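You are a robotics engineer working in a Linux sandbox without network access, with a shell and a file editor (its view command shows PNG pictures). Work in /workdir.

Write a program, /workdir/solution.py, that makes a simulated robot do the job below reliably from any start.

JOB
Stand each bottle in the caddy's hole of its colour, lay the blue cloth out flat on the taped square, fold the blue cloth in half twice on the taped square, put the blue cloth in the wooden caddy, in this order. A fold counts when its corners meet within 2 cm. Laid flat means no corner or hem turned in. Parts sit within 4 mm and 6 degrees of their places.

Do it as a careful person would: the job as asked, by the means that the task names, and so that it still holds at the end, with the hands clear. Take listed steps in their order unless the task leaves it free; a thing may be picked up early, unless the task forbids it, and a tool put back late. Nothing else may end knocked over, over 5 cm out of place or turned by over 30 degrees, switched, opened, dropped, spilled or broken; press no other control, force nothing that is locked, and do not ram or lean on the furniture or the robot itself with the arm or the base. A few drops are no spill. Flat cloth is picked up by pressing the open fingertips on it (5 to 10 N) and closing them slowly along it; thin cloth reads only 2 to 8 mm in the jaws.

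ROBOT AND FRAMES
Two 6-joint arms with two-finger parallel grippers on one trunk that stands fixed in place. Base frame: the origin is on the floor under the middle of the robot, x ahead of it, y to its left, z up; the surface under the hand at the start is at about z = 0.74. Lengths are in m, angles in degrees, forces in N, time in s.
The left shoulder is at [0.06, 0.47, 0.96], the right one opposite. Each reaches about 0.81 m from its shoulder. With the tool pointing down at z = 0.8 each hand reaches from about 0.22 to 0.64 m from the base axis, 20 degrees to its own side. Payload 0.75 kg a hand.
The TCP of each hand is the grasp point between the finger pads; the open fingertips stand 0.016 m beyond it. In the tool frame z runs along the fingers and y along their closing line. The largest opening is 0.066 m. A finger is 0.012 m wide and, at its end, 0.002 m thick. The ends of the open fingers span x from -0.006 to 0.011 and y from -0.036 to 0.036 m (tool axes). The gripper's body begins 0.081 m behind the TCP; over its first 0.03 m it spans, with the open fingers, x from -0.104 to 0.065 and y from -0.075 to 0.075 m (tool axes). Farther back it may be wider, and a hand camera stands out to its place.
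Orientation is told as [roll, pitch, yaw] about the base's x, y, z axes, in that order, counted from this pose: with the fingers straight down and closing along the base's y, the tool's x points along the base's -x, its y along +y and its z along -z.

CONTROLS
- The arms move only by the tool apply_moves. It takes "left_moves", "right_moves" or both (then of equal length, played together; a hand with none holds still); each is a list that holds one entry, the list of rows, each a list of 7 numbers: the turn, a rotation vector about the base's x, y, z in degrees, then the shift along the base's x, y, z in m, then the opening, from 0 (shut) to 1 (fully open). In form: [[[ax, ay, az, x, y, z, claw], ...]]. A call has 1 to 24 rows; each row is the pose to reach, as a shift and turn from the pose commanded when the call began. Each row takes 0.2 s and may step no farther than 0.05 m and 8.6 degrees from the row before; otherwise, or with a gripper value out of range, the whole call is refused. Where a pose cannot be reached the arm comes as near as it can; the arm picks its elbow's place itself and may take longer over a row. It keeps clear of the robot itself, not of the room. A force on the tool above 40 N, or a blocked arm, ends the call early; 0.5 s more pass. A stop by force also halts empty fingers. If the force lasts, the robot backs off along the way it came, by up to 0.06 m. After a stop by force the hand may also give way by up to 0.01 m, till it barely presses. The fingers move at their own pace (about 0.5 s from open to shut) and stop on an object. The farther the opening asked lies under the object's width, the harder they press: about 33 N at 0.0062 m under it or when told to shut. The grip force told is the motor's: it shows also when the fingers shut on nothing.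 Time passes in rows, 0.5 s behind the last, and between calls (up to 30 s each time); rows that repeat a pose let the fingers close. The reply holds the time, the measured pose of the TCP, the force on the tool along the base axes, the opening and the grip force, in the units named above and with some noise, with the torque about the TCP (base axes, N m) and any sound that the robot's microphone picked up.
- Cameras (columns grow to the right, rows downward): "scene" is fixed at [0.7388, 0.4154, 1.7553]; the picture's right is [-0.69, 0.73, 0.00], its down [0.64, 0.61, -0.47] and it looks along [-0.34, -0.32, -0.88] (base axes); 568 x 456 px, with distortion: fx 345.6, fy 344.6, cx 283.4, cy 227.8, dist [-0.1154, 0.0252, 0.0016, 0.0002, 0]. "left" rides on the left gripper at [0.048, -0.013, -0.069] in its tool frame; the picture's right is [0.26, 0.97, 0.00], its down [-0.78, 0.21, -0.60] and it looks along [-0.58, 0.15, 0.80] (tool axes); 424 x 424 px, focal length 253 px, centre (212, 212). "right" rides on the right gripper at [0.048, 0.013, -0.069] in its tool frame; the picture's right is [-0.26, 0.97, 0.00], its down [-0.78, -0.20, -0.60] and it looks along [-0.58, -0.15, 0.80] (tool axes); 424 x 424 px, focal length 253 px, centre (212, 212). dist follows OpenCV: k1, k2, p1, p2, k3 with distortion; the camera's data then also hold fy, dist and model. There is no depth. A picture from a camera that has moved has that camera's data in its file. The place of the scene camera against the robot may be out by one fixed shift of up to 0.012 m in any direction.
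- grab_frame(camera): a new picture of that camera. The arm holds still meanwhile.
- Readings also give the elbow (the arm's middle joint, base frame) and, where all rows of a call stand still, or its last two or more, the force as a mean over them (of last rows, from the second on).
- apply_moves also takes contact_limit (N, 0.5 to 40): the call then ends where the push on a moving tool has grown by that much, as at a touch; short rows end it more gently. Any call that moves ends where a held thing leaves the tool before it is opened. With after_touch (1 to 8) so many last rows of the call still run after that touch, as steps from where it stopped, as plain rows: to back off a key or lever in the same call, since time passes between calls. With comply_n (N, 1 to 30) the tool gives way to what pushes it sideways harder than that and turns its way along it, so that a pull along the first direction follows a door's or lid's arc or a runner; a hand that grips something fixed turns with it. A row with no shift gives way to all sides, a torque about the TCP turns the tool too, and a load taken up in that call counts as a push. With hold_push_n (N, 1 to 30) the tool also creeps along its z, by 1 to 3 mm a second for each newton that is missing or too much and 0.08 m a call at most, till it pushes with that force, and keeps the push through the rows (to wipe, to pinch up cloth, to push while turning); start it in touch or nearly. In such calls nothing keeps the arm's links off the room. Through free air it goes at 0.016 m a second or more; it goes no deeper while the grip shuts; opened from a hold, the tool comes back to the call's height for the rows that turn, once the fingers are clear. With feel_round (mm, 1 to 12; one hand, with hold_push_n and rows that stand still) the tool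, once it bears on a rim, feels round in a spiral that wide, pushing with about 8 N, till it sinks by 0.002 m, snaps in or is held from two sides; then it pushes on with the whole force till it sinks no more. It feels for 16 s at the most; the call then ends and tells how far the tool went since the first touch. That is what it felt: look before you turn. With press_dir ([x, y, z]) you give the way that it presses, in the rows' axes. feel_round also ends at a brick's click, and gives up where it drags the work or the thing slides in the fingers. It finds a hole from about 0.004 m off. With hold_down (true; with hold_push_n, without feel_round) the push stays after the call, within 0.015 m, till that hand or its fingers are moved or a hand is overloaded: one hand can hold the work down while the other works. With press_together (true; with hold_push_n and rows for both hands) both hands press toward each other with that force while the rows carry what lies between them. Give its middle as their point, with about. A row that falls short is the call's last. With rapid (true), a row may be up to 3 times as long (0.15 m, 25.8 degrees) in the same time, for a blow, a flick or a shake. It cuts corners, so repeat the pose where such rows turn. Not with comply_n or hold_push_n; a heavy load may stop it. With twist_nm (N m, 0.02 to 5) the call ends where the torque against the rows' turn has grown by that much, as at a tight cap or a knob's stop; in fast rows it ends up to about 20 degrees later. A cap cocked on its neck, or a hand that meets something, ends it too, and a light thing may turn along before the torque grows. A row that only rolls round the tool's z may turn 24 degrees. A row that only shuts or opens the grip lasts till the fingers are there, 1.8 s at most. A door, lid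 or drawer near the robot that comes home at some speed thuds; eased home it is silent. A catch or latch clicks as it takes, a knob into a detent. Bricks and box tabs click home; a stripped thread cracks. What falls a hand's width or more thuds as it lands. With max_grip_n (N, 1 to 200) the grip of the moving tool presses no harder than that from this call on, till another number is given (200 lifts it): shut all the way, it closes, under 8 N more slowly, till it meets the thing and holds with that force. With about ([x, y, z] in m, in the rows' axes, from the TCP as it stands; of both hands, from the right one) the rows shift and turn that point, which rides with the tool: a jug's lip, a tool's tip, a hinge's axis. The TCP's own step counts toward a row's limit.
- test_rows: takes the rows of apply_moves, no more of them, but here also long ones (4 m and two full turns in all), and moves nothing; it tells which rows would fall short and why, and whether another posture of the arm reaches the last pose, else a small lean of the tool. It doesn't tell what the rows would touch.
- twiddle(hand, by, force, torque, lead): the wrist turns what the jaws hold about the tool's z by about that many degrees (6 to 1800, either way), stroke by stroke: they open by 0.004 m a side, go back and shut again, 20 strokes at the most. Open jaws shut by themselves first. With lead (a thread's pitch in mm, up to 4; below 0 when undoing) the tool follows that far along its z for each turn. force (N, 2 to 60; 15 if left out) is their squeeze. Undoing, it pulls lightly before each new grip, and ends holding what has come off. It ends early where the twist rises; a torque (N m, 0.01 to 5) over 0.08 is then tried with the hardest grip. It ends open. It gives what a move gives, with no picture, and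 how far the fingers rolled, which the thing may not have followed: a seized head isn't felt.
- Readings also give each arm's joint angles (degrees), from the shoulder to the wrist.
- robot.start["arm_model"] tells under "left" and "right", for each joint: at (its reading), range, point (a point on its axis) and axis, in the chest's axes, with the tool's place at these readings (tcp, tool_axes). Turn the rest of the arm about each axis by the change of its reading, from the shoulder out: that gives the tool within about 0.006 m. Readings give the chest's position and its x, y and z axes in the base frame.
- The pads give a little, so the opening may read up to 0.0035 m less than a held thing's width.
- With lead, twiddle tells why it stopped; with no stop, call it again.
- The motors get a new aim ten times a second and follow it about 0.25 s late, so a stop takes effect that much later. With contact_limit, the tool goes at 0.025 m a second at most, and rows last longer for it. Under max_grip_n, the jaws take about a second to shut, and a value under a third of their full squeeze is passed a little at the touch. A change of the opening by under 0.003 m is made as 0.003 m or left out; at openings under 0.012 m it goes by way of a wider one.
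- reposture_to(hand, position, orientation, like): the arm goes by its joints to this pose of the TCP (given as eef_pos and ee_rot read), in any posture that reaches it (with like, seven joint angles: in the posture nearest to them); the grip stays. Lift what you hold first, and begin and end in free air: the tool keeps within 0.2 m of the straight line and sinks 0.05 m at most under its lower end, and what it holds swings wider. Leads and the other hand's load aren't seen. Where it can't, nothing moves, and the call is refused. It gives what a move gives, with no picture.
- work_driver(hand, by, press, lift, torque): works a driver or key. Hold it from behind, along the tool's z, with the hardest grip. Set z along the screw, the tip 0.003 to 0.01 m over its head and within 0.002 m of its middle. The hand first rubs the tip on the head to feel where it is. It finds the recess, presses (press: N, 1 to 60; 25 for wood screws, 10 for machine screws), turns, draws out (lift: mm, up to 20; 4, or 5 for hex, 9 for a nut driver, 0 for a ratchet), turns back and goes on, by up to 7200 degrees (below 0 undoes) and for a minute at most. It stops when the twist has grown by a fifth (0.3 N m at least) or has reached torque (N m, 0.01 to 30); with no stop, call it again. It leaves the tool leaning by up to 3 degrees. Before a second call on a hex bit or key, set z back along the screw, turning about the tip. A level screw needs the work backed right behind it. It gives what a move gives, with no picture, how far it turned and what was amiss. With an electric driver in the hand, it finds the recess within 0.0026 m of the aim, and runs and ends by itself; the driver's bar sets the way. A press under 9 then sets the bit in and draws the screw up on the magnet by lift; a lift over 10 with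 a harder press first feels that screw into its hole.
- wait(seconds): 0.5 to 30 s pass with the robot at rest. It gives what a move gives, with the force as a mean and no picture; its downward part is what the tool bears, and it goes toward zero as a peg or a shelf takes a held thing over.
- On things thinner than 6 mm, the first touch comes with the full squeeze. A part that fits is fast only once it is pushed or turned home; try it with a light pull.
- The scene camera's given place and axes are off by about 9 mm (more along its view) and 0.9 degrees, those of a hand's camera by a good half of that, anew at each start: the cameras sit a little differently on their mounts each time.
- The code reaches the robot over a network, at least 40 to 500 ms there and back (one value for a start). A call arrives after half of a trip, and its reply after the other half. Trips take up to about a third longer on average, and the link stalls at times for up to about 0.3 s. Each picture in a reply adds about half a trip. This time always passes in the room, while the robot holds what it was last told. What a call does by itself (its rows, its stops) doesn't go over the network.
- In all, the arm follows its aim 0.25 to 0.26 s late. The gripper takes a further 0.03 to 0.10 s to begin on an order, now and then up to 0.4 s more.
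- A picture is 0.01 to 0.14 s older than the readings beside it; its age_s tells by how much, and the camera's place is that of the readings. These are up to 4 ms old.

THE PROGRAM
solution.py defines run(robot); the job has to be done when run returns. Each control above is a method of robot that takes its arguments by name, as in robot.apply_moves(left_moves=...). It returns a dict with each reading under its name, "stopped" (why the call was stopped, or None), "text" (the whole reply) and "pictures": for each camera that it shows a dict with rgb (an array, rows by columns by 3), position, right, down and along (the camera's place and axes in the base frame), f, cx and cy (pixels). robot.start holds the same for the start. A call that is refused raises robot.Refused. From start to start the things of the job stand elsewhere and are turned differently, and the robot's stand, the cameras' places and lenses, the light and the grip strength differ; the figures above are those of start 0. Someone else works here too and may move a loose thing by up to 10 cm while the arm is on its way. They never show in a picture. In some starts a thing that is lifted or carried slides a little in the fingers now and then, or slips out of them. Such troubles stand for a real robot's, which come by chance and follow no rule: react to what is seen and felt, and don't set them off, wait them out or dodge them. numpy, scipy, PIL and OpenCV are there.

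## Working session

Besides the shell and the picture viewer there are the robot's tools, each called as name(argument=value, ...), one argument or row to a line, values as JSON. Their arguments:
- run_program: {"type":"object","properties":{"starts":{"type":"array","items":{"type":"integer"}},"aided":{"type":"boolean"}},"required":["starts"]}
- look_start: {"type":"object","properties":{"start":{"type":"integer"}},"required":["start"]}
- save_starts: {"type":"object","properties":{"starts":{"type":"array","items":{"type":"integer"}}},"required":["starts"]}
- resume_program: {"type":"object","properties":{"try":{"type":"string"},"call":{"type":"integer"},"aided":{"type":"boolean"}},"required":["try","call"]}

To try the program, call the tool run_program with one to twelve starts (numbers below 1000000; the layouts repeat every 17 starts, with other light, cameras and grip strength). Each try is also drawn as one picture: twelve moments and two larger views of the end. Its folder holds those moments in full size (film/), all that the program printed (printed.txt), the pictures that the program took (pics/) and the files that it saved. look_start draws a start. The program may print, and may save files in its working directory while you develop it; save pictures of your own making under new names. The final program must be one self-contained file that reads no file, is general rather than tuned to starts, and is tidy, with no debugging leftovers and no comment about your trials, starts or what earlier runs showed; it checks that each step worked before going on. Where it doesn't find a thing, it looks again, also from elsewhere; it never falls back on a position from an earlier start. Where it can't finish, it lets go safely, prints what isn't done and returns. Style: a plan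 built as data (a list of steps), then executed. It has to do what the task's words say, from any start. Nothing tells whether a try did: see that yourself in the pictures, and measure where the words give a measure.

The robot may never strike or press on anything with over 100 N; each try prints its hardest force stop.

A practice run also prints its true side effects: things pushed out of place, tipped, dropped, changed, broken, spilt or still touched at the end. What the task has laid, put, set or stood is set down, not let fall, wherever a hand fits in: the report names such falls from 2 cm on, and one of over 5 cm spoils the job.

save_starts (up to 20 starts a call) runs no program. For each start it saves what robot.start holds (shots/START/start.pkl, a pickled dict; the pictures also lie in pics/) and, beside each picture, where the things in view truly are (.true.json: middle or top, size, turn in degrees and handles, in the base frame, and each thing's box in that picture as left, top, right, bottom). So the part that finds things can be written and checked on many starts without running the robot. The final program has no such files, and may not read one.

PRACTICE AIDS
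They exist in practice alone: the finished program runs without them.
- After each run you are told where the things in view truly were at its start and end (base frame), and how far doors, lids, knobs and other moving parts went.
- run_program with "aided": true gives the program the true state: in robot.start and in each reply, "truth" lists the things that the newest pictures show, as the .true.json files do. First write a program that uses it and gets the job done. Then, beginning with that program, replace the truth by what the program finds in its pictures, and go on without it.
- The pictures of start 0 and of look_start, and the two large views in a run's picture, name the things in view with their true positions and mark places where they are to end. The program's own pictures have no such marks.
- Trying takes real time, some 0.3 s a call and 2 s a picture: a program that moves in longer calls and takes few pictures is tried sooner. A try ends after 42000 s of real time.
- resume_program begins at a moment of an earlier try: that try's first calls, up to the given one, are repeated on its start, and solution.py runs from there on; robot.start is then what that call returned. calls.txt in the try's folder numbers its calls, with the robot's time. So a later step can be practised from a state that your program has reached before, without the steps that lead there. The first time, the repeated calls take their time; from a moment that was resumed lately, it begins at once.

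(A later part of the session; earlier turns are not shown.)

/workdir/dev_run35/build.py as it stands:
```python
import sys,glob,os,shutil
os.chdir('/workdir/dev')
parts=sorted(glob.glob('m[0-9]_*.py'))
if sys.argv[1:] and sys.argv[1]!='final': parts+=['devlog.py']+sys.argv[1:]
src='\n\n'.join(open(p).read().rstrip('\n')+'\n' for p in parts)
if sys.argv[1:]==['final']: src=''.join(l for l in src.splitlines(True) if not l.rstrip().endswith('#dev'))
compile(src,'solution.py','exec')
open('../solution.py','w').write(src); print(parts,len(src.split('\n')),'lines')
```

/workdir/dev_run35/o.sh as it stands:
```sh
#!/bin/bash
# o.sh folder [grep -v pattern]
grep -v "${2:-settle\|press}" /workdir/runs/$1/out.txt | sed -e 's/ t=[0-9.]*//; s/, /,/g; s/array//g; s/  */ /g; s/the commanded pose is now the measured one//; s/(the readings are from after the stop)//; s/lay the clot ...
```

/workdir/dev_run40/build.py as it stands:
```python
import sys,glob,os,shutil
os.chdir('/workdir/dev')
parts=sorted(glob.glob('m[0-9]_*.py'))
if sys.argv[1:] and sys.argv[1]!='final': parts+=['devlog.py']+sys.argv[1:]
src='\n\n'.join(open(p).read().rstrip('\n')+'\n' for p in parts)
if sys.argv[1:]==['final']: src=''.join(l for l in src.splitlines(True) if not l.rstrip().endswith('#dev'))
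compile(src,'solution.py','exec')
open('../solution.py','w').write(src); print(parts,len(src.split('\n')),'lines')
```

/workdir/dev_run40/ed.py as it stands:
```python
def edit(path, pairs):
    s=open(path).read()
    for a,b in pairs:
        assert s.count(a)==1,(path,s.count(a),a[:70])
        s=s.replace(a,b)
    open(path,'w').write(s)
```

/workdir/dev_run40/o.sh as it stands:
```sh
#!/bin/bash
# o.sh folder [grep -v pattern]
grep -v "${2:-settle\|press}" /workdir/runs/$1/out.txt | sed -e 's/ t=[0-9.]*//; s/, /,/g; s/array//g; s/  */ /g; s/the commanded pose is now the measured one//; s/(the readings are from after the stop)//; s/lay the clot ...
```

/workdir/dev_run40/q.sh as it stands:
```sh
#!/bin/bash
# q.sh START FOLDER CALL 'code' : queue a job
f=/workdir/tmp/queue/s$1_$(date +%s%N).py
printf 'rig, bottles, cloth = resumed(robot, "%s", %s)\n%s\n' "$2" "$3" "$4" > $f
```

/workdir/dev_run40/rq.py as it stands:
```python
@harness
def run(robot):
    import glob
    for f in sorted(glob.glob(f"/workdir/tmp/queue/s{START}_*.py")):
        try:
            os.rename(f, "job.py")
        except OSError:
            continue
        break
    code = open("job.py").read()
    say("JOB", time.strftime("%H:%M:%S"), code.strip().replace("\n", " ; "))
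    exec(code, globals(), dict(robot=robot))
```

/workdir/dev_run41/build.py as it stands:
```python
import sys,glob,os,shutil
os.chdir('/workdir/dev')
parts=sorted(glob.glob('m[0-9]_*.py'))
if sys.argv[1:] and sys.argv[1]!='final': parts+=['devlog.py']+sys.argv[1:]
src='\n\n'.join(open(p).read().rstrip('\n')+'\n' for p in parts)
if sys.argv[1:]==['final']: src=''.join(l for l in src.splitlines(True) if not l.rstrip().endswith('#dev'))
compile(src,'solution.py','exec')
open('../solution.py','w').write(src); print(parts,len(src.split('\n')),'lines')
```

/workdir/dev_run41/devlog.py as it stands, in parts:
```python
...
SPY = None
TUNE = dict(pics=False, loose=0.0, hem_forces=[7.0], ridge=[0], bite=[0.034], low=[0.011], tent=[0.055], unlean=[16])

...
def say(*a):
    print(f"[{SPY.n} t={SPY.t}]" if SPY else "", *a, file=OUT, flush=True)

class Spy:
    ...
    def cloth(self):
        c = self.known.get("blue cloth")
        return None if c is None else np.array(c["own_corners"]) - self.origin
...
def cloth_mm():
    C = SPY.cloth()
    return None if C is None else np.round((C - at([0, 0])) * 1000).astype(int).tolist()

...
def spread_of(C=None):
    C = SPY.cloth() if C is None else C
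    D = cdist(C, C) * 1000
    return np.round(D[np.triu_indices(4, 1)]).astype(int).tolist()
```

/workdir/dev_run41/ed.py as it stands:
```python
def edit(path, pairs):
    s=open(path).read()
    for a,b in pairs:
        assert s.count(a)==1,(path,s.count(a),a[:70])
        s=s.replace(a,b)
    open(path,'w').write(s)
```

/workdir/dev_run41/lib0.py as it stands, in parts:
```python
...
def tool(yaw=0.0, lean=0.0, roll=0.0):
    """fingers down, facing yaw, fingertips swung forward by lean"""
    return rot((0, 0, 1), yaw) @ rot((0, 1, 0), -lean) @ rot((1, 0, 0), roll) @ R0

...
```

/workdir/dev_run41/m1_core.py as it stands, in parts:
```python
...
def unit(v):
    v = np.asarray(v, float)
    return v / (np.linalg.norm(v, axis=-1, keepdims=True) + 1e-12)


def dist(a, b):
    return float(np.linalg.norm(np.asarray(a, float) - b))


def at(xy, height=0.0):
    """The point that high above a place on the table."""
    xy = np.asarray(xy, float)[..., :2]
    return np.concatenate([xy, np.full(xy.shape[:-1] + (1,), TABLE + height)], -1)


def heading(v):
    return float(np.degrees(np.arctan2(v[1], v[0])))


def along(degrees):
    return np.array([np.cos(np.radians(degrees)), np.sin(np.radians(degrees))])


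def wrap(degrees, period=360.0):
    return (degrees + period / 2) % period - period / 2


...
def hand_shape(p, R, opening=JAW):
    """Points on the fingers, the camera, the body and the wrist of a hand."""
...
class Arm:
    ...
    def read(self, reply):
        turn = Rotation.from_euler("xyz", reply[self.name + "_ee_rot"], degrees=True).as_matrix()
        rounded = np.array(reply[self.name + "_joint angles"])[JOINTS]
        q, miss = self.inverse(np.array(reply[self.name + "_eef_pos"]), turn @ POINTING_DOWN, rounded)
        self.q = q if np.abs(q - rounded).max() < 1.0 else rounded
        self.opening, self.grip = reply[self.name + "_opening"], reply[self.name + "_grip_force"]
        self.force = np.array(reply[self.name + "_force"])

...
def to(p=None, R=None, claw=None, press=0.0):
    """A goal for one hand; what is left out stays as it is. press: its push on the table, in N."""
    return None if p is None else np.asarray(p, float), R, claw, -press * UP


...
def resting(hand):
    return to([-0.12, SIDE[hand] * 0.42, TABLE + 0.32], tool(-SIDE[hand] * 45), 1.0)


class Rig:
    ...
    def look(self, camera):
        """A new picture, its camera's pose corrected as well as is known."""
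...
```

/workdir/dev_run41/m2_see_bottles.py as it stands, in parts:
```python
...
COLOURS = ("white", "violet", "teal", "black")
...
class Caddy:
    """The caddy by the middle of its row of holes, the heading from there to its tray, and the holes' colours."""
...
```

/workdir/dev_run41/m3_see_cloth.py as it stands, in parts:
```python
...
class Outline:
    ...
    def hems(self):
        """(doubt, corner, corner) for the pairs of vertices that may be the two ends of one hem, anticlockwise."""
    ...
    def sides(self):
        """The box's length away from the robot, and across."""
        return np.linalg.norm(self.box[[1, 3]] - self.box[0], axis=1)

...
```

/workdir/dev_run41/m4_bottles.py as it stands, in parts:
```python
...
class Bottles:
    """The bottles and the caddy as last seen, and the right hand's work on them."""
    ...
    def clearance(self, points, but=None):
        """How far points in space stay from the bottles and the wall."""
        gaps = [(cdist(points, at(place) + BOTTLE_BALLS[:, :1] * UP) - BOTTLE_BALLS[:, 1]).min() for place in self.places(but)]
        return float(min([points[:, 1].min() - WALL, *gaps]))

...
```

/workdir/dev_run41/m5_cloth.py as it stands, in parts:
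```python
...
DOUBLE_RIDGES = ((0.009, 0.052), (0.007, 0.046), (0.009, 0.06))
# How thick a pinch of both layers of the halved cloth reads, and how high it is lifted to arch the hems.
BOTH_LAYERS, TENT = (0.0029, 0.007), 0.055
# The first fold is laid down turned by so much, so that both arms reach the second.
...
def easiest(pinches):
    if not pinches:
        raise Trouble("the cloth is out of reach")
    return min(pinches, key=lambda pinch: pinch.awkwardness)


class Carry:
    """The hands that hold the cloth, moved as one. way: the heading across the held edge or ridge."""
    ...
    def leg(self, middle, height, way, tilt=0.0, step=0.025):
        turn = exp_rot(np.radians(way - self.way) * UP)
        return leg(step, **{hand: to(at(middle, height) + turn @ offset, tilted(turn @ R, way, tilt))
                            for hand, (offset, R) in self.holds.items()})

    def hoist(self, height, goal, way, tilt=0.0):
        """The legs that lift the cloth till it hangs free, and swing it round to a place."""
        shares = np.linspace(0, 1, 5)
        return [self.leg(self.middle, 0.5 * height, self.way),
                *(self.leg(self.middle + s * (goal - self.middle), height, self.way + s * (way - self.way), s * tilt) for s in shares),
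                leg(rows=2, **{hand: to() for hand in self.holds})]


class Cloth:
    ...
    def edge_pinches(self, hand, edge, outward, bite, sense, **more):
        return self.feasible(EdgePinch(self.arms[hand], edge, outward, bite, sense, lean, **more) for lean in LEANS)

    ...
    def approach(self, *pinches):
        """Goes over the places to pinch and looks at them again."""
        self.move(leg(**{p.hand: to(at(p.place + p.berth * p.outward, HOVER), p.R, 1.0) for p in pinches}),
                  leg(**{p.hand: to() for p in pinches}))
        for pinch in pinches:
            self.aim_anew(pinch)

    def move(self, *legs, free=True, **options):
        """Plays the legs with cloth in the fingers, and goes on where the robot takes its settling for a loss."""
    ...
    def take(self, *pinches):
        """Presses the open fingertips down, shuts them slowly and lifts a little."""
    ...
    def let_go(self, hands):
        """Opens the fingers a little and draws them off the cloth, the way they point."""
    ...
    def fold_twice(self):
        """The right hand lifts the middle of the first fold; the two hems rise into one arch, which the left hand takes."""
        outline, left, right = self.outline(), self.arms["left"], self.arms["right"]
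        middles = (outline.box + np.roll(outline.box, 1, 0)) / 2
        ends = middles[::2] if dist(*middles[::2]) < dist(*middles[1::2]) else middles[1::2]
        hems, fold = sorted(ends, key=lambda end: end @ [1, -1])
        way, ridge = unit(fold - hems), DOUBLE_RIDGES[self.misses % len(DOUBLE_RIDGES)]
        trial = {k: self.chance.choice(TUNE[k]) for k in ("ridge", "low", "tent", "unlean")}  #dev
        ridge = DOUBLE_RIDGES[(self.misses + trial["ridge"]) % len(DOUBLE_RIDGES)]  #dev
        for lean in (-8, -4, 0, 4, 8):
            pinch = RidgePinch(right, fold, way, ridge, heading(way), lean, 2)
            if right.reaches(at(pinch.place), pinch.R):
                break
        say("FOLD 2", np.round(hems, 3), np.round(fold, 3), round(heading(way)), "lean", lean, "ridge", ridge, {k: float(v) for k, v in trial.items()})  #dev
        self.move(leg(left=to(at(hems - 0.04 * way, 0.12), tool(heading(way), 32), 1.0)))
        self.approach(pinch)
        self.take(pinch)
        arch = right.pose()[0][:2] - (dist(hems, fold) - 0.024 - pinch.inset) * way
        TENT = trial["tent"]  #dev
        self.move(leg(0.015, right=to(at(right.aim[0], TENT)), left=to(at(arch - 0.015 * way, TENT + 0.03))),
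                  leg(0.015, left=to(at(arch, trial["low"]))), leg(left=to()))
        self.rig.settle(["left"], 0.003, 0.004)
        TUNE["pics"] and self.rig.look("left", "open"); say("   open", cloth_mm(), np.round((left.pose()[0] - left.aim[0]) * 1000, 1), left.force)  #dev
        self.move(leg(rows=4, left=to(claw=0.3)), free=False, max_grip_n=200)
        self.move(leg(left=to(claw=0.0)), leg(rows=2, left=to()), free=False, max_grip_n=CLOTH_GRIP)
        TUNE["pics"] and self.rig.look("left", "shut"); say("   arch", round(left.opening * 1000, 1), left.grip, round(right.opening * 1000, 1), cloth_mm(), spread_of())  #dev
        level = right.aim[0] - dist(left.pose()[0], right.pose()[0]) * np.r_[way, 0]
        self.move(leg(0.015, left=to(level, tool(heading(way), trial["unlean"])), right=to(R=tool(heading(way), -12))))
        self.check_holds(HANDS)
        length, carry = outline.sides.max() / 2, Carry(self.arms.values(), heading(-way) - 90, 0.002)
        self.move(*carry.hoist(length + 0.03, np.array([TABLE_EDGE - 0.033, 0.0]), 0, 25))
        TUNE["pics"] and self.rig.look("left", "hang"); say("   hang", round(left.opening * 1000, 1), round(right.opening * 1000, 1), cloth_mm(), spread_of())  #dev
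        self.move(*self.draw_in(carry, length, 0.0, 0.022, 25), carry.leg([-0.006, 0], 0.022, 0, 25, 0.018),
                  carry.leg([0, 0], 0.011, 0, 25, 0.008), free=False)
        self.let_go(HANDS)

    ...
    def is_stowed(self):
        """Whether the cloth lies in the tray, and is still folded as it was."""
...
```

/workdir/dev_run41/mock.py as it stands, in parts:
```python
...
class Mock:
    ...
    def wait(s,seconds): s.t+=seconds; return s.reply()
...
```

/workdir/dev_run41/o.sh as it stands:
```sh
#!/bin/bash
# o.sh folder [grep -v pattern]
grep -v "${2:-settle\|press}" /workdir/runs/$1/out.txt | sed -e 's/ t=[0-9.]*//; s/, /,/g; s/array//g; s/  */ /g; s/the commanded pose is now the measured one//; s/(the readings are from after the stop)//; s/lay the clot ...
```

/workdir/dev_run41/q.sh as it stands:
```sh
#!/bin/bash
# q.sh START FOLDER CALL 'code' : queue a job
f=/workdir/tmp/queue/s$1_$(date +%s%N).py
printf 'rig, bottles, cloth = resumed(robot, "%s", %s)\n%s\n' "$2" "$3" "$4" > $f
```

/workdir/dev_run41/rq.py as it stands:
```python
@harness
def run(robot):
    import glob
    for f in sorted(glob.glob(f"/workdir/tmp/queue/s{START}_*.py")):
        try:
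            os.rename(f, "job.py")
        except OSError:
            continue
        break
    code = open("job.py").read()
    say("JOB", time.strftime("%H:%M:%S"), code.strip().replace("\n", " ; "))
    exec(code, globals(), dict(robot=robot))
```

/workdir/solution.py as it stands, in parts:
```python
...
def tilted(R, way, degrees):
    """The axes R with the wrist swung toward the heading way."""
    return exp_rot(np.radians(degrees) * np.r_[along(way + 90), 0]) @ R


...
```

```bash
cd /workdir/dev; python3 - <<'E'
from ed import edit
edit('m5_cloth.py',[
("""# How thick a pinch of both layers of the halved cloth reads, and how high it is lifted to arch the hems.
BOTH_LAYERS, TENT = (0.0029, 0.007), 0.055""","""# How thick a pinch of both layers of the halved cloth reads, and how high it is lifted to arch the hems.
BOTH_LAYERS, TENT = (0.0029, 0.007), 0.05"""),
("""        trial = {k: self.chance.choice(TUNE[k]) for k in ("ridge", "low", "tent", "unlean")}  #dev
        ridge = DOUBLE_RIDGES[(self.misses + trial["ridge"]) % len(DOUBLE_RIDGES)]  #dev
""","""        trial = {k: self.chance.choice(TUNE[k]) for k in ("aside", "low", "tent", "shift", "stretch")}  #dev
        fold = fold + trial["shift"] * along(heading(way) + 90)  #dev
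"""),
("""        TENT = trial["tent"]  #dev
""","""        TENT, arch = trial["tent"], arch + trial["aside"] * along(heading(way) + 90)  #dev
"""),
("""tool(heading(way), trial["unlean"])""","""tool(heading(way), 18)"""),
("""        length, carry = outline.sides.max() / 2, Carry(self.arms.values(), heading(-way) - 90, 0.002)
        self.move(*carry.hoist(length + 0.03, np.array""","""        length, carry = (outline.sides.max() - ridge[1]) / 2 - 0.008, Carry(self.arms.values(), heading(-way) - 90, trial["stretch"])
        self.move(*carry.hoist(0.145, np.array"""),
])
edit('devlog.py',[("ridge=[0], bite=[0.034], low=[0.011], tent=[0.055], unlean=[16])","bite=[0.034], low=[0.01], tent=[0.05], aside=[0.0], shift=[0.0], stretch=[0.002])")])
E
cat > r12.py <<'E'
def snap(cloth, tag, *cams):
    for cam in cams or ("left",):
        cloth.rig.look(cam, tag + cam[0])
    say("   snap", tag, cloth_mm(), spread_of(), "op", round(cloth.arms["right"].opening * 1000, 1))


def watcher(place, yaw=-90, lean=35, height=0.2):
    return to(at(np.array(place), height), tool(yaw, lean), 1.0)


def tow(carry, centre, points, lever=0.095, step=0.016):
    """points: (x, y, height, tilt); the hand turns as a plate dragged by that point would."""
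    here, u = np.r_[carry.middle, 0.028, 0], unit(carry.middle - centre)
    first, legs = heading(u), []
    for point in map(np.array, points):
        n = int(np.ceil(max(dist(here[:3], point[:3]) / step, 1)))
        for k in range(1, n + 1):
            d = (point - here)[:2] / n
            u = unit(u + (d - (d @ u) * u) / lever)
            p = here + (point - here) * k / n
            legs.append(carry.leg(p[:2], p[2], carry.way + wrap(heading(u) - first), p[3], step * 1.5))
        here = point
        legs.append(None)
    say("   tow turn", round(wrap(heading(u) - first)))
    return legs


def play(cloth, legs, watch):
    part = []
    for k, one in enumerate(legs):
        if one is not None:
            part.append(one)
        elif part and (k == len(legs) - 1 or sum(l is None for l in legs[:k + 1]) in watch):
            cloth.move(*part, free=k < len(legs) - 1)
            snap(cloth, f"p{sum(l is None for l in legs[:k + 1])}", "left", "right")
            part = []


def stow_x(cloth, side, points, bite=0.034, off=0.0, watch=(), sweep=1.0, sense=-1, margin=0.01, lever=0.095):
    say("STOW", side, bite, off)
    outline = cloth.outline()
    near_right, far_right, far_left, near_left = outline.box
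    ahead, left = unit(far_right - near_right), unit(near_left - near_right)
    edge, outward = {"ridge": ((far_left + far_right) / 2 + off * left, ahead), "spine": ((near_right + far_right) / 2 + off * ahead, -left),
                     "corner": (far_right, unit(ahead - left))}[side]
    cloth.move(leg(left=watcher([-0.05, 0.24])))
    pinch = easiest(cloth.edge_pinches("right", edge, outward, bite, sense, layers=4, margin=margin))
    pinch.sweep = sweep
    cloth.approach(pinch)
    cloth.take(pinch)
    snap(cloth, "p0", "left", "right")
    cloth.move(leg(left=watcher([-0.02, 0.1], -80, 40, 0.17)))
    carry = Carry([pinch.arm], heading(outward))
    play(cloth, tow(carry, outline.centre, points, lever), watch)
    cloth.let_go(["right"])
    cloth.move(leg(left=resting("left")))
    say("stowed", cloth.is_stowed())
E
python3 build.py r12.py rq.py
./q.sh 66 034_start66 115 'TUNE.update(pics=True, loose=0.014); cloth.fold_twice(); say("quartered", cloth.is_quartered(), spread_of())'
grep -n "STOW\|DONE fold" /workdir/runs/041_start88/out.txt | head
```

```text
['m1_core.py', 'm2_see_bottles.py', 'm3_see_cloth.py', 'm4_bottles.py', 'm5_cloth.py', 'm6_plan.py', 'devlog.py', 'r12.py', 'rq.py'] 2392 lines
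161:[233 t=408.9] DONE fold the cloth in half
178:[258 t=459.0] DONE fold the cloth in half again
181:[258 t=459.0] STOW
277:[413 t=738.5] DONE fold the cloth in half
295:[440 t=796.2] DONE fold the cloth in half again
408:[600 t=1097.2] DONE fold the cloth in half
425:[625 t=1152.5] DONE fold the cloth in half again
428:[625 t=1152.5] STOW
```

resume_program(
  try="034_start66",
  call=115,
  aided=true,
)

```text
start 66: the program ran to its end; ended at 237 s after 28 calls; force stops 0; side effects: none; picture: runs/042_start66/film.png
truly, at the start (base frame, m): white squeeze bottle middle [0.272, -0.4, 0.794], turned -113.0 degrees; violet squeeze bottle middle [0.293, -0.238, 0.794], turned -23.0 degrees; teal squeeze bottle middle [0.356, -0.541, 0.794], turned 86.0 degrees; black squeeze bottle middle [0.291, -0.303, 0.794], turned 178.0 degrees; blue cloth middle [0.6, 0.326, 0.761], its own corners [[0.62, 0.335, 0.741], [0.66, 0.24, 0.766], [0.644, 0.33, 0.785], [0.509, 0.393, 0.741]], 25% lying open; taped square top [0.432, 0.0, 0.74], turned -90.0 degrees; wooden caddy top [0.475, -0.35, 0.745], turned -90.0 degrees; wooden caddy middle [0.447, -0.35, 0.756], turned -90.0 degrees; yellow t-shirt middle [0.367, 0.338, 0.762], its own corners (two of the hem, then the upper outer ends) [[0.344, 0.389, 0.743], [0.373, 0.334, 0.742], [0.305, 0.306, 0.741], [0.482, 0.382, 0.741]], the middle of its top edge [0.402, 0.293, 0.742], 22% lying open
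truly, at the end (base frame, m): white squeeze bottle middle [0.272, -0.4, 0.794], turned -113.0 degrees; violet squeeze bottle middle [0.293, -0.238, 0.794], turned -23.0 degrees; teal squeeze bottle middle [0.356, -0.541, 0.794], turned 86.0 degrees; black squeeze bottle middle [0.291, -0.303, 0.794], turned 178.0 degrees; blue cloth middle [0.39, 0.003, 0.744], its own corners [[0.327, 0.069, 0.744], [0.331, 0.068, 0.741], [0.34, 0.071, 0.741], [0.332, 0.067, 0.749]], 27% lying open; taped square top [0.432, 0.0, 0.74], turned -90.0 degrees; wooden caddy top [0.475, -0.35, 0.745], turned -90.0 degrees; yellow t-shirt middle [0.367, 0.338, 0.762], its own corners (two of the hem, then the upper outer ends) [[0.344, 0.389, 0.743], [0.373, 0.334, 0.742], [0.305, 0.306, 0.741], [0.482, 0.382, 0.741]], the middle of its top edge [0.402, 0.293, 0.742], 22% lying open; wooden caddy middle [0.447, -0.35, 0.756], turned -90.0 degrees
```

```bash
cd /workdir/dev; grep -v "settle\|press" /workdir/runs/042_start66/out.txt | cut -c1-230; cat t40.py; tail -5 /workdir/runs/042_start66/calls.txt | cut -c1-100
```

```text
[0 t=189.3] JOB 01:31:34 rig, bottles, cloth = resumed(robot, "034_start66", 115) ; TUNE.update(pics=True, loose=0.014); cloth.fold_twice(); say("quartered", cloth.is_quartered(), spread_of())
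[4 t=191.8] SURVEY open 0.53 [[-162, -128, 1], [-62, 128, 1], [-60, 123, 19], [-162, -128, 4]] area 0.49 [[129, 277], -22, [8, 7, 4, 5]]
[4 t=191.8] FOLD 2 [-0.114  0.002] [ 0.006 -0.046] -22 lean -8 ridge (0.009, 0.052) {'aside': 0.0, 'low': 0.01, 'tent': 0.05, 'shift': 0.0, 'stretch': 0.002}
[7 t=199.0]    edge shift right [-0.002]
[12 t=207.3]    shut right lean -8 op 3.6 grip 15.1 off [0.7 0.8 1.9] slid [0.4 0.8] F 14.2 12.2
[14 t=208.5]    hold right op 3.6 grip 14.2 corners at [166, 164, 158, 165]
[16 t=211.5]    open [[-128, -126, 1], [-37, 104, 1], [-35, 99, 18], [-127, -125, 4]] [ 0.7 -0.9 -0.8] [-2.7  6.7  3.4]
[19 t=216.6]    arch 4.0 14.7 3.6 [[-132, -102, 1], [-55, 90, 1], [-54, 87, 15], [-130, -101, 4]] [207, 205, 4, 14, 205, 203]
[22 t=222.2]    hang 4.0 3.6 [[-253, 78, 48], [-247, 64, 48], [-226, 82, 62], [-257, 76, 58]] [15, 31, 11, 31, 19, 32]
[23 t=227.8]    set [[-103, 72, 3], [-99, 70, 1], [-91, 72, 1], [-99, 71, 8]] [5, 12, 6, 8, 7, 11] tilt [[-24.0, -18.0], [-24.0, 12.0]]
[28 t=236.9] SURVEY open 0.27 [[-105, 69, 4], [-101, 68, 1], [-92, 71, 1], [-100, 67, 9]] area 0.25 [[144, 129], -5, [4, 7, 7, 5]]
[28 t=236.9]    excess [2, 2] [1.  6.8] fill 0.959 gaps [4. 7. 7. 5.]
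[28 t=236.9] quartered True [5, 13, 7, 9, 8, 12]
[28 t=236.9] real seconds 482
from dl import *
# t40.py run:start:n,n ... cols size  -> raw pictures
ims=[]
for a in sys.argv[1:-2]:
    r,s,ns=a.split(':'); L=load(r,s)
    for n in ns.split(','):
        for e in L:
            if str(e['n'])==n or e['tag']==n:
                im=draw(e,'raw',f'{r}/{s}'); ims.append(cv2.resize(im,None,fx=2,fy=2,interpolation=cv2.INTER_CUBIC))
save(ims,int(sys.argv[-2]),int(sys.argv[-1]))
139 230.2 s apply_moves
140 235.7 s apply_moves
141 236.9 s apply_moves
142 237.0 s grab_frame
143 237.2 s grab_frame
```

```bash
cd /workdir/dev; cat > e18.py <<'E'
@harness
def run(robot):
    say(os.getcwd(), os.getpid())
    print(robot.wait(seconds=0.5)["t"], os.getcwd())
E
python3 build.py e18.py; ./o.sh 034_start66 | head -30 | cut -c1-170
```

```text
['m1_core.py', 'm2_see_bottles.py', 'm3_see_cloth.py', 'm4_bottles.py', 'm5_cloth.py', 'm6_plan.py', 'devlog.py', 'e18.py'] 2325 lines
[12] calibrated [(3,np.True_),(3,np.True_)] [-0.4257 0.0014 0. ]
[13] DONE find the taped square
[17] in hole white 0.57 [0.35 1.03 0.82 1.46]
[17] rated [(0.81,'violet',[-0.138,-0.237]),(0.79,'black',[-0.141,-0.302]),(0.79,'white',[-0.159,-0.399]),(0.78,'teal',[-0.075,-0.54]),(0.24,'white',[0.21,-0.175])]
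[17] BOTTLES caddy [-0.0663 -0.3492] 0.0 btvw true [-0.0675 -0.35 0.756 ] stood {} loose {'violet': ([0.8,1.3],0.0,0),'black': ([0.2,0.5],0.0,0),'white': ([0.7,1.4],0.0,0
[21] SURVEY open 0.25 [[188,335,1],[228,240,26],[212,330,45],[77,393,1]] area 0.09 [[134,59],0,[19,16,1,1]]
[26] FETCH left [0.1791 0.3219]
[32] reshut [0.0146]
[33] reshut [0.0132]
[34] shut left lean 0 op 4.4 grip 24.3 off [-1. 0.8 0.6] slid [ 0.1 -0.3] F 10.9 7.5
[37] set [[78,78,28],[107,-9,1],[79,74,71],[11,139,6]] [96,43,93,112,176,114] tilt [[1.0,-1.0]]
[41] SURVEY open 0.24 [[86,86,10],[110,-10,1],[80,70,58],[10,143,5]] area 0.22 [[119,181],52,[7,29,22,44]]
[41] OPEN UP left [-0.003 0.073] 1.6
[44] vertex shift left [-0.3 1.2]
[49] shut left lean -8 op 1.8 grip 14.0 off [ 2.1 -1.6 2.2] slid [ 0.2 -0.2] F 11.5 12.1
[54] hold left op 1.8 grip 14.0 corners at [290,121,34,239]
[54] TRAIL 0.286 (([ 0.02 ,-0.054]),0.24,88,1.2)
[57] vertex shift right [ 0.2 -0.7]
[64] shut right lean -16 op 2.8 grip 15.2 off [2.1 0.5 4.1] slid [-0.7 1. ] F 13.2 9.2
[68] stretch 0.222 0.219 [[2.6,-11.5,3.2],[3.3,13.3,3.5]] [0.0018,0.0028]
[69] stretch 0.234 0.225 [[2.9,-17.5,2.9],[4.4,18.2,2.6]] [0.0018,0.003]
[70] set [[25,-163,18],[-55,99,2],[87,70,65],[78,-101,2]] [274,246,83,158,240,182] tilt [[-0.0,-9.0],[0.0,8.0]]
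[74] SURVEY open 0.57 [[18,-173,1],[-52,95,2],[77,94,15],[82,-106,2]] area 0.55 [[187,267],6,[34,39,20,4]]
[74] hem 3.4 [-0.05 0.094] [ 0.019 -0.165] (0.3,[24,16])
[74] hem 4.9 [ 0.131 -0.136] [0.138 0.095] None
[74] hem 5.6 [0.138 0.095] [-0.05 0.094] None
[74] SPREAD 35 bite 0.028 sense -1 force 7.0 [([-0.041, 0.06 ]),([ 0.01 ,-0.131])]
[76] edge shift left [0.006]
[77] edge shift right [0.01]
[86] STOPPED stopped in row 5 (left hand): the held thing left the tool; 
```

run_program(
  starts=[66,66],
  aided=true,
)

```text
start 66: the program ran to its end; ended at 1 s after 1 calls; force stops 0; side effects: none; picture: runs/043_start66/film.png
truly, at the start (base frame, m): white squeeze bottle middle [0.272, -0.4, 0.794], turned -113.0 degrees; violet squeeze bottle middle [0.293, -0.238, 0.794], turned -23.0 degrees; teal squeeze bottle middle [0.356, -0.541, 0.794], turned 86.0 degrees; black squeeze bottle middle [0.291, -0.303, 0.794], turned 178.0 degrees; blue cloth middle [0.6, 0.326, 0.761], its own corners [[0.62, 0.335, 0.741], [0.66, 0.24, 0.766], [0.644, 0.33, 0.785], [0.509, 0.393, 0.741]], 25% lying open; taped square top [0.432, 0.0, 0.74], turned -90.0 degrees; wooden caddy top [0.475, -0.35, 0.745], turned -90.0 degrees; wooden caddy middle [0.447, -0.35, 0.756], turned -90.0 degrees; yellow t-shirt middle [0.367, 0.338, 0.762], its own corners (two of the hem, then the upper outer ends) [[0.344, 0.389, 0.743], [0.373, 0.334, 0.742], [0.305, 0.306, 0.741], [0.482, 0.382, 0.741]], the middle of its top edge [0.402, 0.293, 0.742], 22% lying open
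truly, at the end (base frame, m): white squeeze bottle middle [0.272, -0.4, 0.794], turned -113.0 degrees; violet squeeze bottle middle [0.293, -0.238, 0.794], turned -23.0 degrees; teal squeeze bottle middle [0.356, -0.541, 0.794], turned 86.0 degrees; black squeeze bottle middle [0.291, -0.303, 0.794], turned 178.0 degrees; blue cloth middle [0.6, 0.326, 0.761], its own corners [[0.62, 0.335, 0.741], [0.66, 0.24, 0.766], [0.644, 0.33, 0.785], [0.509, 0.393, 0.741]], 25% lying open; taped square top [0.432, 0.0, 0.74], turned -90.0 degrees; wooden caddy top [0.475, -0.35, 0.745], turned -90.0 degrees; wooden caddy middle [0.447, -0.35, 0.756], turned -90.0 degrees; yellow t-shirt middle [0.367, 0.338, 0.762], its own corners (two of the hem, then the upper outer ends) [[0.344, 0.389, 0.743], [0.373, 0.334, 0.742], [0.305, 0.306, 0.741], [0.482, 0.382, 0.741]], the middle of its top edge [0.402, 0.293, 0.742], 22% lying open
1.1 /workdir/runs/043_start66
```

```bash
cd /workdir/dev; sed -i 's/lever=0.095/lever=0.11/g' r12.py; python3 build.py r12.py rq.py
./q.sh 66 042_start66 28 'stow_x(cloth, "corner", [(0.05,-0.086,0.025,15),(0.05,-0.185,0.03,25),(0.048,-0.212,0.05,25),(0.042,-0.25,0.05,25),(0.038,-0.305,0.042,25),(0.1,-0.385,0.03,25),(0.102,-0.402,0.016,25)], watch=(2,4,5))'
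```

```text
['m1_core.py', 'm2_see_bottles.py', 'm3_see_cloth.py', 'm4_bottles.py', 'm5_cloth.py', 'm6_plan.py', 'devlog.py', 'r12.py', 'rq.py'] 2392 lines
```

resume_program(
  try="042_start66",
  call=143,
  aided=true,
)

```text
start 66: the program ran to its end; ended at 279 s after 35 calls; force stops 0; side effects: none; picture: runs/044_start66/film.png
truly, at the start (base frame, m): white squeeze bottle middle [0.272, -0.4, 0.794], turned -113.0 degrees; violet squeeze bottle middle [0.293, -0.238, 0.794], turned -23.0 degrees; teal squeeze bottle middle [0.356, -0.541, 0.794], turned 86.0 degrees; black squeeze bottle middle [0.291, -0.303, 0.794], turned 178.0 degrees; blue cloth middle [0.6, 0.326, 0.761], its own corners [[0.62, 0.335, 0.741], [0.66, 0.24, 0.766], [0.644, 0.33, 0.785], [0.509, 0.393, 0.741]], 25% lying open; taped square top [0.432, 0.0, 0.74], turned -90.0 degrees; wooden caddy top [0.475, -0.35, 0.745], turned -90.0 degrees; wooden caddy middle [0.447, -0.35, 0.756], turned -90.0 degrees; yellow t-shirt middle [0.367, 0.338, 0.762], its own corners (two of the hem, then the upper outer ends) [[0.344, 0.389, 0.743], [0.373, 0.334, 0.742], [0.305, 0.306, 0.741], [0.482, 0.382, 0.741]], the middle of its top edge [0.402, 0.293, 0.742], 22% lying open
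truly, at the end (base frame, m): white squeeze bottle middle [0.272, -0.4, 0.794], turned -113.0 degrees; violet squeeze bottle middle [0.293, -0.238, 0.794], turned -23.0 degrees; teal squeeze bottle middle [0.356, -0.541, 0.794], turned 86.0 degrees; black squeeze bottle middle [0.291, -0.303, 0.794], turned 178.0 degrees; blue cloth middle [0.514, -0.342, 0.754], its own corners [[0.495, -0.257, 0.752], [0.503, -0.252, 0.754], [0.512, -0.253, 0.746], [0.496, -0.263, 0.754]], 24% lying open; taped square top [0.432, 0.0, 0.74], turned -90.0 degrees; wooden caddy top [0.476, -0.35, 0.745], turned -90.0 degrees; wooden caddy middle [0.447, -0.35, 0.756], turned -90.0 degrees; canvas post middle [0.342, 0.506, 0.766], turned 180.0 degrees; yellow t-shirt middle [0.367, 0.338, 0.762], its own corners (two of the hem, then the upper outer ends) [[0.344, 0.389, 0.743], [0.373, 0.334, 0.742], [0.305, 0.306, 0.741], [0.482, 0.382, 0.741]], the middle of its top edge [0.402, 0.293, 0.742], 22% lying open; canvas post middle [0.392, 0.506, 0.766], turned 180.0 degrees; steel ball middle [0.342, 0.554, 0.76], turned 180.0 degrees; canvas post middle [0.442, 0.506, 0.766], turned 180.0 degrees; steel ball middle [0.392, 0.554, 0.76], turned -180.0 degrees; steel ball middle [0.442, 0.554, 0.76], turned -180.0 degrees; canvas post middle [0.492, 0.506, 0.766], turned 180.0 degrees
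```

```bash
cd /workdir/dev; grep -v "settle\|press" /workdir/runs/044_start66/out.txt | cut -c1-230; python3 t40.py 044:66:p0l,p0r,p2l,p4l,p4r,p5l,p7l,end,end2 5 400
```

```text
[0 t=237.2] JOB 01:49:36 rig, bottles, cloth = resumed(robot, "042_start66", 28) ; stow_x(cloth, "corner", [(0.05,-0.086,0.025,15),(0.05,-0.185,0.03,25),(0.048,-0.212,0.05,25),(0.042,-0.25,0.05,25),(0.038,-0.305,0.042,25),(0.1,-0.
[1 t=238.4] STOW corner 0.034 0.0
[4 t=239.6] SURVEY open 0.27 [[-105, 69, 4], [-101, 68, 1], [-92, 71, 1], [-100, 67, 9]] area 0.25 [[144, 129], -5, [4, 7, 8, 5]]
[7 t=244.3]    edge shift right [-0.007]
[12 t=251.4]    shut right lean 0 op 4.0 grip 15.1 off [0.2 0.2 1.6] slid [-11.8  13.1] F 9.2 10.3
[15 t=252.4]    snap p0 [[-97, 60, 4], [-93, 59, 1], [-85, 62, 1], [-92, 58, 8]] [5, 13, 7, 9, 7, 11] op 4.0
[16 t=254.2]    tow turn -24
[19 t=257.0]    snap p2 [[33, -40, 5], [35, -42, 1], [43, -45, 1], [36, -44, 8]] [5, 12, 6, 9, 7, 10] op 3.6
[22 t=259.1]    snap p4 [[55, -113, 5], [57, -114, 2], [64, -118, 1], [56, -118, 8]] [4, 11, 6, 8, 7, 11] op 3.6
[25 t=260.9]    snap p5 [[83, -171, 2], [89, -170, 1], [95, -175, 1], [82, -176, 7]] [6, 13, 7, 8, 11, 14] op 3.6
[28 t=263.6]    snap p7 [[64, -258, 13], [73, -253, 14], [81, -254, 6], [66, -264, 14]] [10, 19, 6, 11, 13, 20] op 3.6
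[28 t=263.6]    set [[64, -258, 13], [73, -253, 14], [81, -254, 6], [66, -264, 14]] [10, 19, 6, 11, 13, 20] tilt [[-8.0, 29.0]]
[35 t=279.1] END [[63, -257, 12], [71, -252, 14], [80, -253, 6], [64, -263, 14]] [10, 18, 6, 12, 13, 20] (array([0.136, 0.137]), array([0.004, 0.008, 0.039, 0.006]))
[35 t=279.1]    excess [2, 2] [8.2 0.4] fill 0.84 gaps [ 4.  8. 39.  6.]
[35 t=279.1] stowed False
[35 t=279.1] real seconds 291
```

View /workdir/tmp/sheet.png

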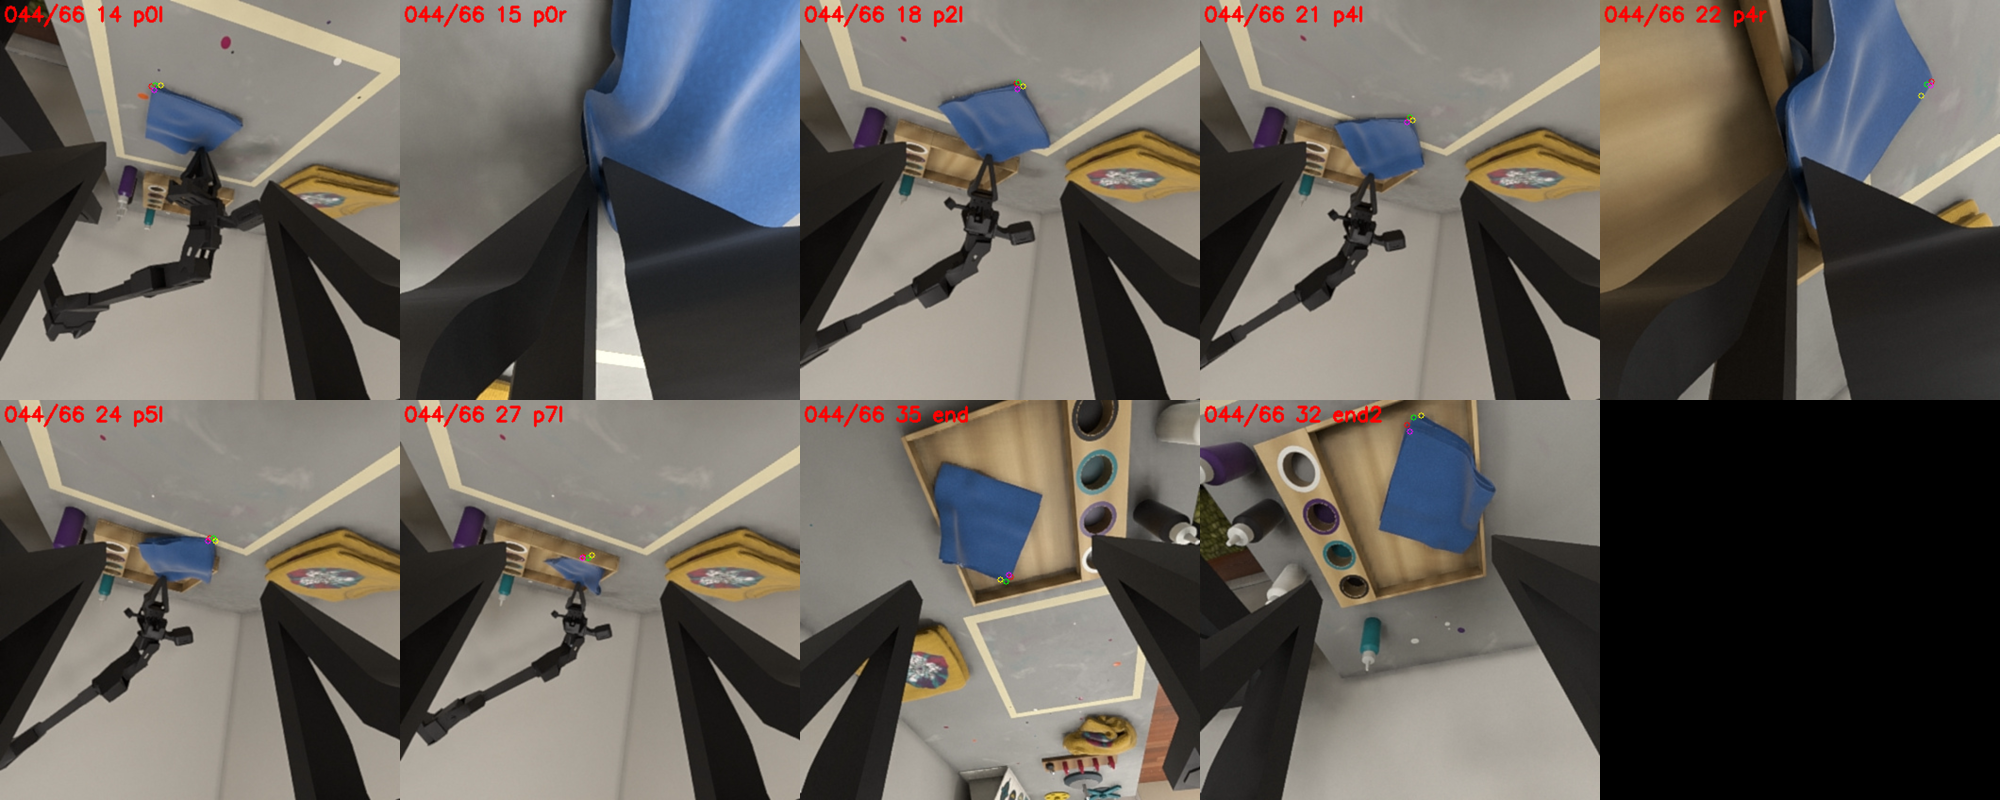

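```bash
cd /workdir/dev; sed -n '93,120p' m1_core.py; grep -n "def clearance" -A12 m4_bottles.py; grep -n "^BOTTLE\|^PROFILE\|^RIM\|^HOLE\|^TRAY\|^CADDY" m2_see_bottles.py m4_bottles.py m1_core.py
cat > t91.py <<'E'
import sys; sys.argv=['x']
exec(open('/workdir/solution.py').read().split('# ---------------------------------------------------------------- development')[0])
b=Bottles.__new__(Bottles); b.caddy=Caddy(np.array([-0.0675,-0.35]),0.0,["black","teal","violet","white"]); b.stood=set(COLOURS); b.loose={}; b.fallen={}
for xy in ((-0.008,-0.393),(0.0,-0.385),(0.01,-0.39)):
  for way in (-120,-135):
    for tilt in (0,10,20):
        print(xy,way,tilt,[round(1000*b.clearance(hand_shape(at(np.array(xy),0.014),tilted(tool(way+90,lean),way,tilt),0.03))) for lean in (0,-10,-20,-30)])
E
python3 t91.py
```

```text
def tool(yaw=0.0, lean=0.0, roll=0.0):
    """Fingers down and closing across the heading yaw, their tips swung forward by lean."""
    return Rotation.from_euler("xyz", [roll, -lean, yaw], degrees=True).as_matrix() @ POINTING_DOWN


def swing_from(a, b):
    """The shortest turn (a rotation vector) that takes the direction a to b."""
    axis = np.cross(a, b)
    return unit(axis) * np.arctan2(np.linalg.norm(axis), a @ b)


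def swing_and_yaw(R):
    """A hand's axes as a tilt (a rotation vector) of the upright hand with some heading."""
    swing = swing_from(-UP, R[:, 2])
    return swing, heading(exp_rot(-swing) @ R[:, 1]) - 90


def hand_shape(p, R, opening=JAW):
    """Points on the fingers, the camera, the body and the wrist of a hand."""
    fingers = [(x * (0.0085 + 0.15 * h), y * (opening / 2 + thick), h) for h in np.arange(0, 0.09, 0.02)
               for x in (-1, 1) for y in (-1, 1) for thick in (0, 0.003 + 0.5 * h)]
    camera = product((0.03, 0.05, 0.07), (-0.03, 0, 0.03), (0.068,))
    body = product(np.linspace(-0.108, 0.061, 7), np.linspace(-0.075, 0.075, 7), (0.097, 0.127))
    wrist = product((-0.05, 0, 0.05), (-0.05, 0, 0.05), (0.16, 0.19, 0.22, 0.25))
    return p + (np.array([*fingers, *camera, *body, *wrist]) * [1, 1, -1]) @ R.T


# ---------------------------------------------------------------- cameras
27:    def clearance(self, points, but=None):
28-        """How far points in space stay from the bottles and the wall."""
29-        gaps = [(cdist(points, at(place) + BOTTLE_BALLS[:, :1] * UP) - BOTTLE_BALLS[:, 1]).min() for place in self.places(but)]
30-        return float(min([points[:, 1].min() - WALL, *gaps]))
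31-
32-    def look_from(self, place, height, yaw):
33-        self.rig.move(leg(right=to(at(place, height), tool(yaw), 1.0)), leg(right=to()))
34-        return self.rig.look("right")
35-
36-    def missing(self):
37-        return [colour for colour in COLOURS if colour not in self.stood and colour not in self.loose]
38-
39-    def all_stand(self):
m2_see_bottles.py:6:BOTTLE_RADIUS, SHOULDER = 0.017, 0.066
m2_see_bottles.py:9:BOTTLE_PARTS = (((0.0015, BOTTLE_RADIUS), (SHOULDER, BOTTLE_RADIUS), 9, 5, 8),
m2_see_bottles.py:12:RIM, CADDY_FLOOR = 0.032, 0.005
m2_see_bottles.py:14:CADDY_OFFSET, CADDY_HALF = 0.0825, 0.118
m2_see_bottles.py:15:TRAY_OFFSET, TRAY_HALF = 0.1105, np.array([0.0845, 0.113])
m4_bottles.py:4:BOTTLE_GRIP, WIDE_OF_BOTTLE = 12.0, 0.054
m4_bottles.py:5:BOTTLE_BALLS = np.array([(0.018, 0.018), (0.038, 0.018), (0.058, 0.018), (0.08, 0.012), (0.103, 0.007)])
(-0.008, -0.393) -120 0 [4, 7, 14, 28]
(-0.008, -0.393) -120 10 [-4, 0, 8, 13]
(-0.008, -0.393) -120 20 [-4, 1, 0, 2]
(-0.008, -0.393) -135 0 [-8, 2, 3, 20]
(-0.008, -0.393) -135 10 [-4, -3, 5, 11]
(-0.008, -0.393) -135 20 [-10, -10, 0, 3]
(0.0, -0.385) -120 0 [-3, 2, 13, 29]
(0.0, -0.385) -120 10 [3, 6, 11, 24]
(0.0, -0.385) -120 20 [-3, -2, 7, 9]
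(0.0, -0.385) -135 0 [1, 7, 9, 21]
(0.0, -0.385) -135 10 [-7, -4, 6, 11]
(0.0, -0.385) -135 20 [-5, -3, 4, 3]
(0.01, -0.39) -120 0 [-8, 9, 24, 40]
(0.01, -0.39) -120 10 [2, 4, 19, 29]
(0.01, -0.39) -120 20 [-6, 3, 7, 15]
(0.01, -0.39) -135 0 [2, 10, 18, 27]
(0.01, -0.39) -135 10 [-3, -2, 4, 17]
(0.01, -0.39) -135 20 [-6, -1, -6, 13]
```

```bash
cd /workdir/dev; python3 - <<'E'
from ed import edit
edit('r12.py',[
("here, u = np.r_[carry.middle, 0.028, 0], unit","here, u = np.r_[carry.middle, 0.028, 0, 0], unit"),
("    for point in map(np.array, points):\n","    for point in points:\n        point = np.r_[point, 0][:5]\n"),
("            legs.append(carry.leg(p[:2], p[2], carry.way + wrap(heading(u) - first), p[3], step * 1.5))\n",
"""            way = carry.way + wrap(heading(u) - first)
            one = carry.leg(p[:2], p[2], way, p[3], step * 1.5)
            legs.append(leg(one[1], right=to(one[0]["right"][0], tilted(one[0]["right"][1], way + 90, p[4]))))
"""),
("""    say("stowed", cloth.is_stowed())""","""    cloth.move(leg(right=to(at([0.07, -0.33], 0.22))))
    snap(cloth, "e", "right")"""),
])
E
python3 build.py r12.py rq.py
./q.sh 66 042_start66 28 'stow_x(cloth, "corner", [(0.06,-0.09,0.025,15),(0.095,-0.15,0.028,20),(0.095,-0.187,0.032,20),(0.09,-0.212,0.05,20),(0.078,-0.255,0.05,20),(0.05,-0.32,0.042,10,10),(0.012,-0.382,0.028,0,20),(0.008,-0.388,0.016,0,20)], watch=(5,6))'
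```

```text
['m1_core.py', 'm2_see_bottles.py', 'm3_see_cloth.py', 'm4_bottles.py', 'm5_cloth.py', 'm6_plan.py', 'devlog.py', 'r12.py', 'rq.py'] 2396 lines
```

resume_program(
  try="042_start66",
  call=143,
  aided=true,
)

```text
start 66: the program ran to its end; ended at 269 s after 29 calls; force stops 0; side effects: none; picture: runs/045_start66/film.png
truly, at the start (base frame, m): white squeeze bottle middle [0.272, -0.4, 0.794], turned -113.0 degrees; violet squeeze bottle middle [0.293, -0.238, 0.794], turned -23.0 degrees; teal squeeze bottle middle [0.356, -0.541, 0.794], turned 86.0 degrees; black squeeze bottle middle [0.291, -0.303, 0.794], turned 178.0 degrees; blue cloth middle [0.6, 0.326, 0.761], its own corners [[0.62, 0.335, 0.741], [0.66, 0.24, 0.766], [0.644, 0.33, 0.785], [0.509, 0.393, 0.741]], 25% lying open; taped square top [0.432, 0.0, 0.74], turned -90.0 degrees; wooden caddy top [0.475, -0.35, 0.745], turned -90.0 degrees; wooden caddy middle [0.447, -0.35, 0.756], turned -90.0 degrees; yellow t-shirt middle [0.367, 0.338, 0.762], its own corners (two of the hem, then the upper outer ends) [[0.344, 0.389, 0.743], [0.373, 0.334, 0.742], [0.305, 0.306, 0.741], [0.482, 0.382, 0.741]], the middle of its top edge [0.402, 0.293, 0.742], 22% lying open
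truly, at the end (base frame, m): white squeeze bottle middle [0.272, -0.4, 0.794], turned -113.0 degrees; violet squeeze bottle middle [0.293, -0.238, 0.794], turned -23.0 degrees; teal squeeze bottle middle [0.356, -0.541, 0.794], turned 86.0 degrees; black squeeze bottle middle [0.291, -0.303, 0.794], turned 178.0 degrees; blue cloth middle [0.467, -0.342, 0.751], its own corners [[0.495, -0.257, 0.752], [0.499, -0.257, 0.75], [0.504, -0.265, 0.746], [0.498, -0.263, 0.755]], 26% lying open; taped square top [0.432, 0.0, 0.74], turned -90.0 degrees; wooden caddy top [0.476, -0.35, 0.745], turned -90.0 degrees; wooden caddy middle [0.447, -0.35, 0.756], turned -90.0 degrees; canvas post middle [0.342, 0.506, 0.766], turned 180.0 degrees; yellow t-shirt middle [0.367, 0.338, 0.762], its own corners (two of the hem, then the upper outer ends) [[0.344, 0.389, 0.743], [0.373, 0.334, 0.742], [0.305, 0.306, 0.741], [0.482, 0.382, 0.741]], the middle of its top edge [0.402, 0.293, 0.742], 22% lying open; canvas post middle [0.392, 0.506, 0.766], turned 180.0 degrees; steel ball middle [0.342, 0.554, 0.76], turned 180.0 degrees; canvas post middle [0.442, 0.506, 0.766], turned 180.0 degrees; steel ball middle [0.392, 0.554, 0.76], turned -180.0 degrees; steel ball middle [0.442, 0.554, 0.76], turned -180.0 degrees; canvas post middle [0.492, 0.506, 0.766], turned 180.0 degrees
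```

```bash
cd /workdir/dev; grep -v "settle\|press" /workdir/runs/045_start66/out.txt | cut -c1-200|tail -n +4; python3 t40.py 045:66:p5l,p5r,p6l,p6r,p8l,p8r,er 4 450
```

```text
[7 t=244.4]    edge shift right [-0.007]
[12 t=251.5]    shut right lean 0 op 4.0 grip 14.7 off [-0.2  0.5  1.9] slid [-12.4  13.5] F 9.8 9.7
[15 t=252.5]    snap p0 [[-97, 61, 4], [-93, 60, 1], [-84, 62, 1], [-92, 59, 8]] [5, 13, 7, 9, 7, 11] op 4.0
[16 t=254.2]    tow turn -65
[19 t=258.5]    snap p5 [[69, -119, 3], [72, -121, 1], [79, -125, 1], [72, -122, 7]] [4, 12, 6, 8, 6, 10] op 3.6
[22 t=260.4]    snap p6 [[74, -189, 16], [78, -189, 14], [86, -207, 4], [76, -192, 23]] [4, 25, 8, 22, 10, 26] op 3.6
[25 t=262.5]    snap p8 [[64, -254, 12], [68, -254, 10], [73, -263, 6], [66, -258, 15]] [4, 14, 5, 11, 7, 12] op 3.6
[25 t=262.5]    set [[64, -254, 12], [68, -254, 10], [73, -263, 6], [66, -258, 15]] [4, 14, 5, 11, 7, 12] tilt [[-15.0, 13.0]]
[29 t=269.1]    snap e [[63, -257, 12], [67, -257, 10], [72, -265, 6], [66, -263, 15]] [4, 13, 7, 10, 8, 11] op 32.0
[29 t=269.1] real seconds 251
```

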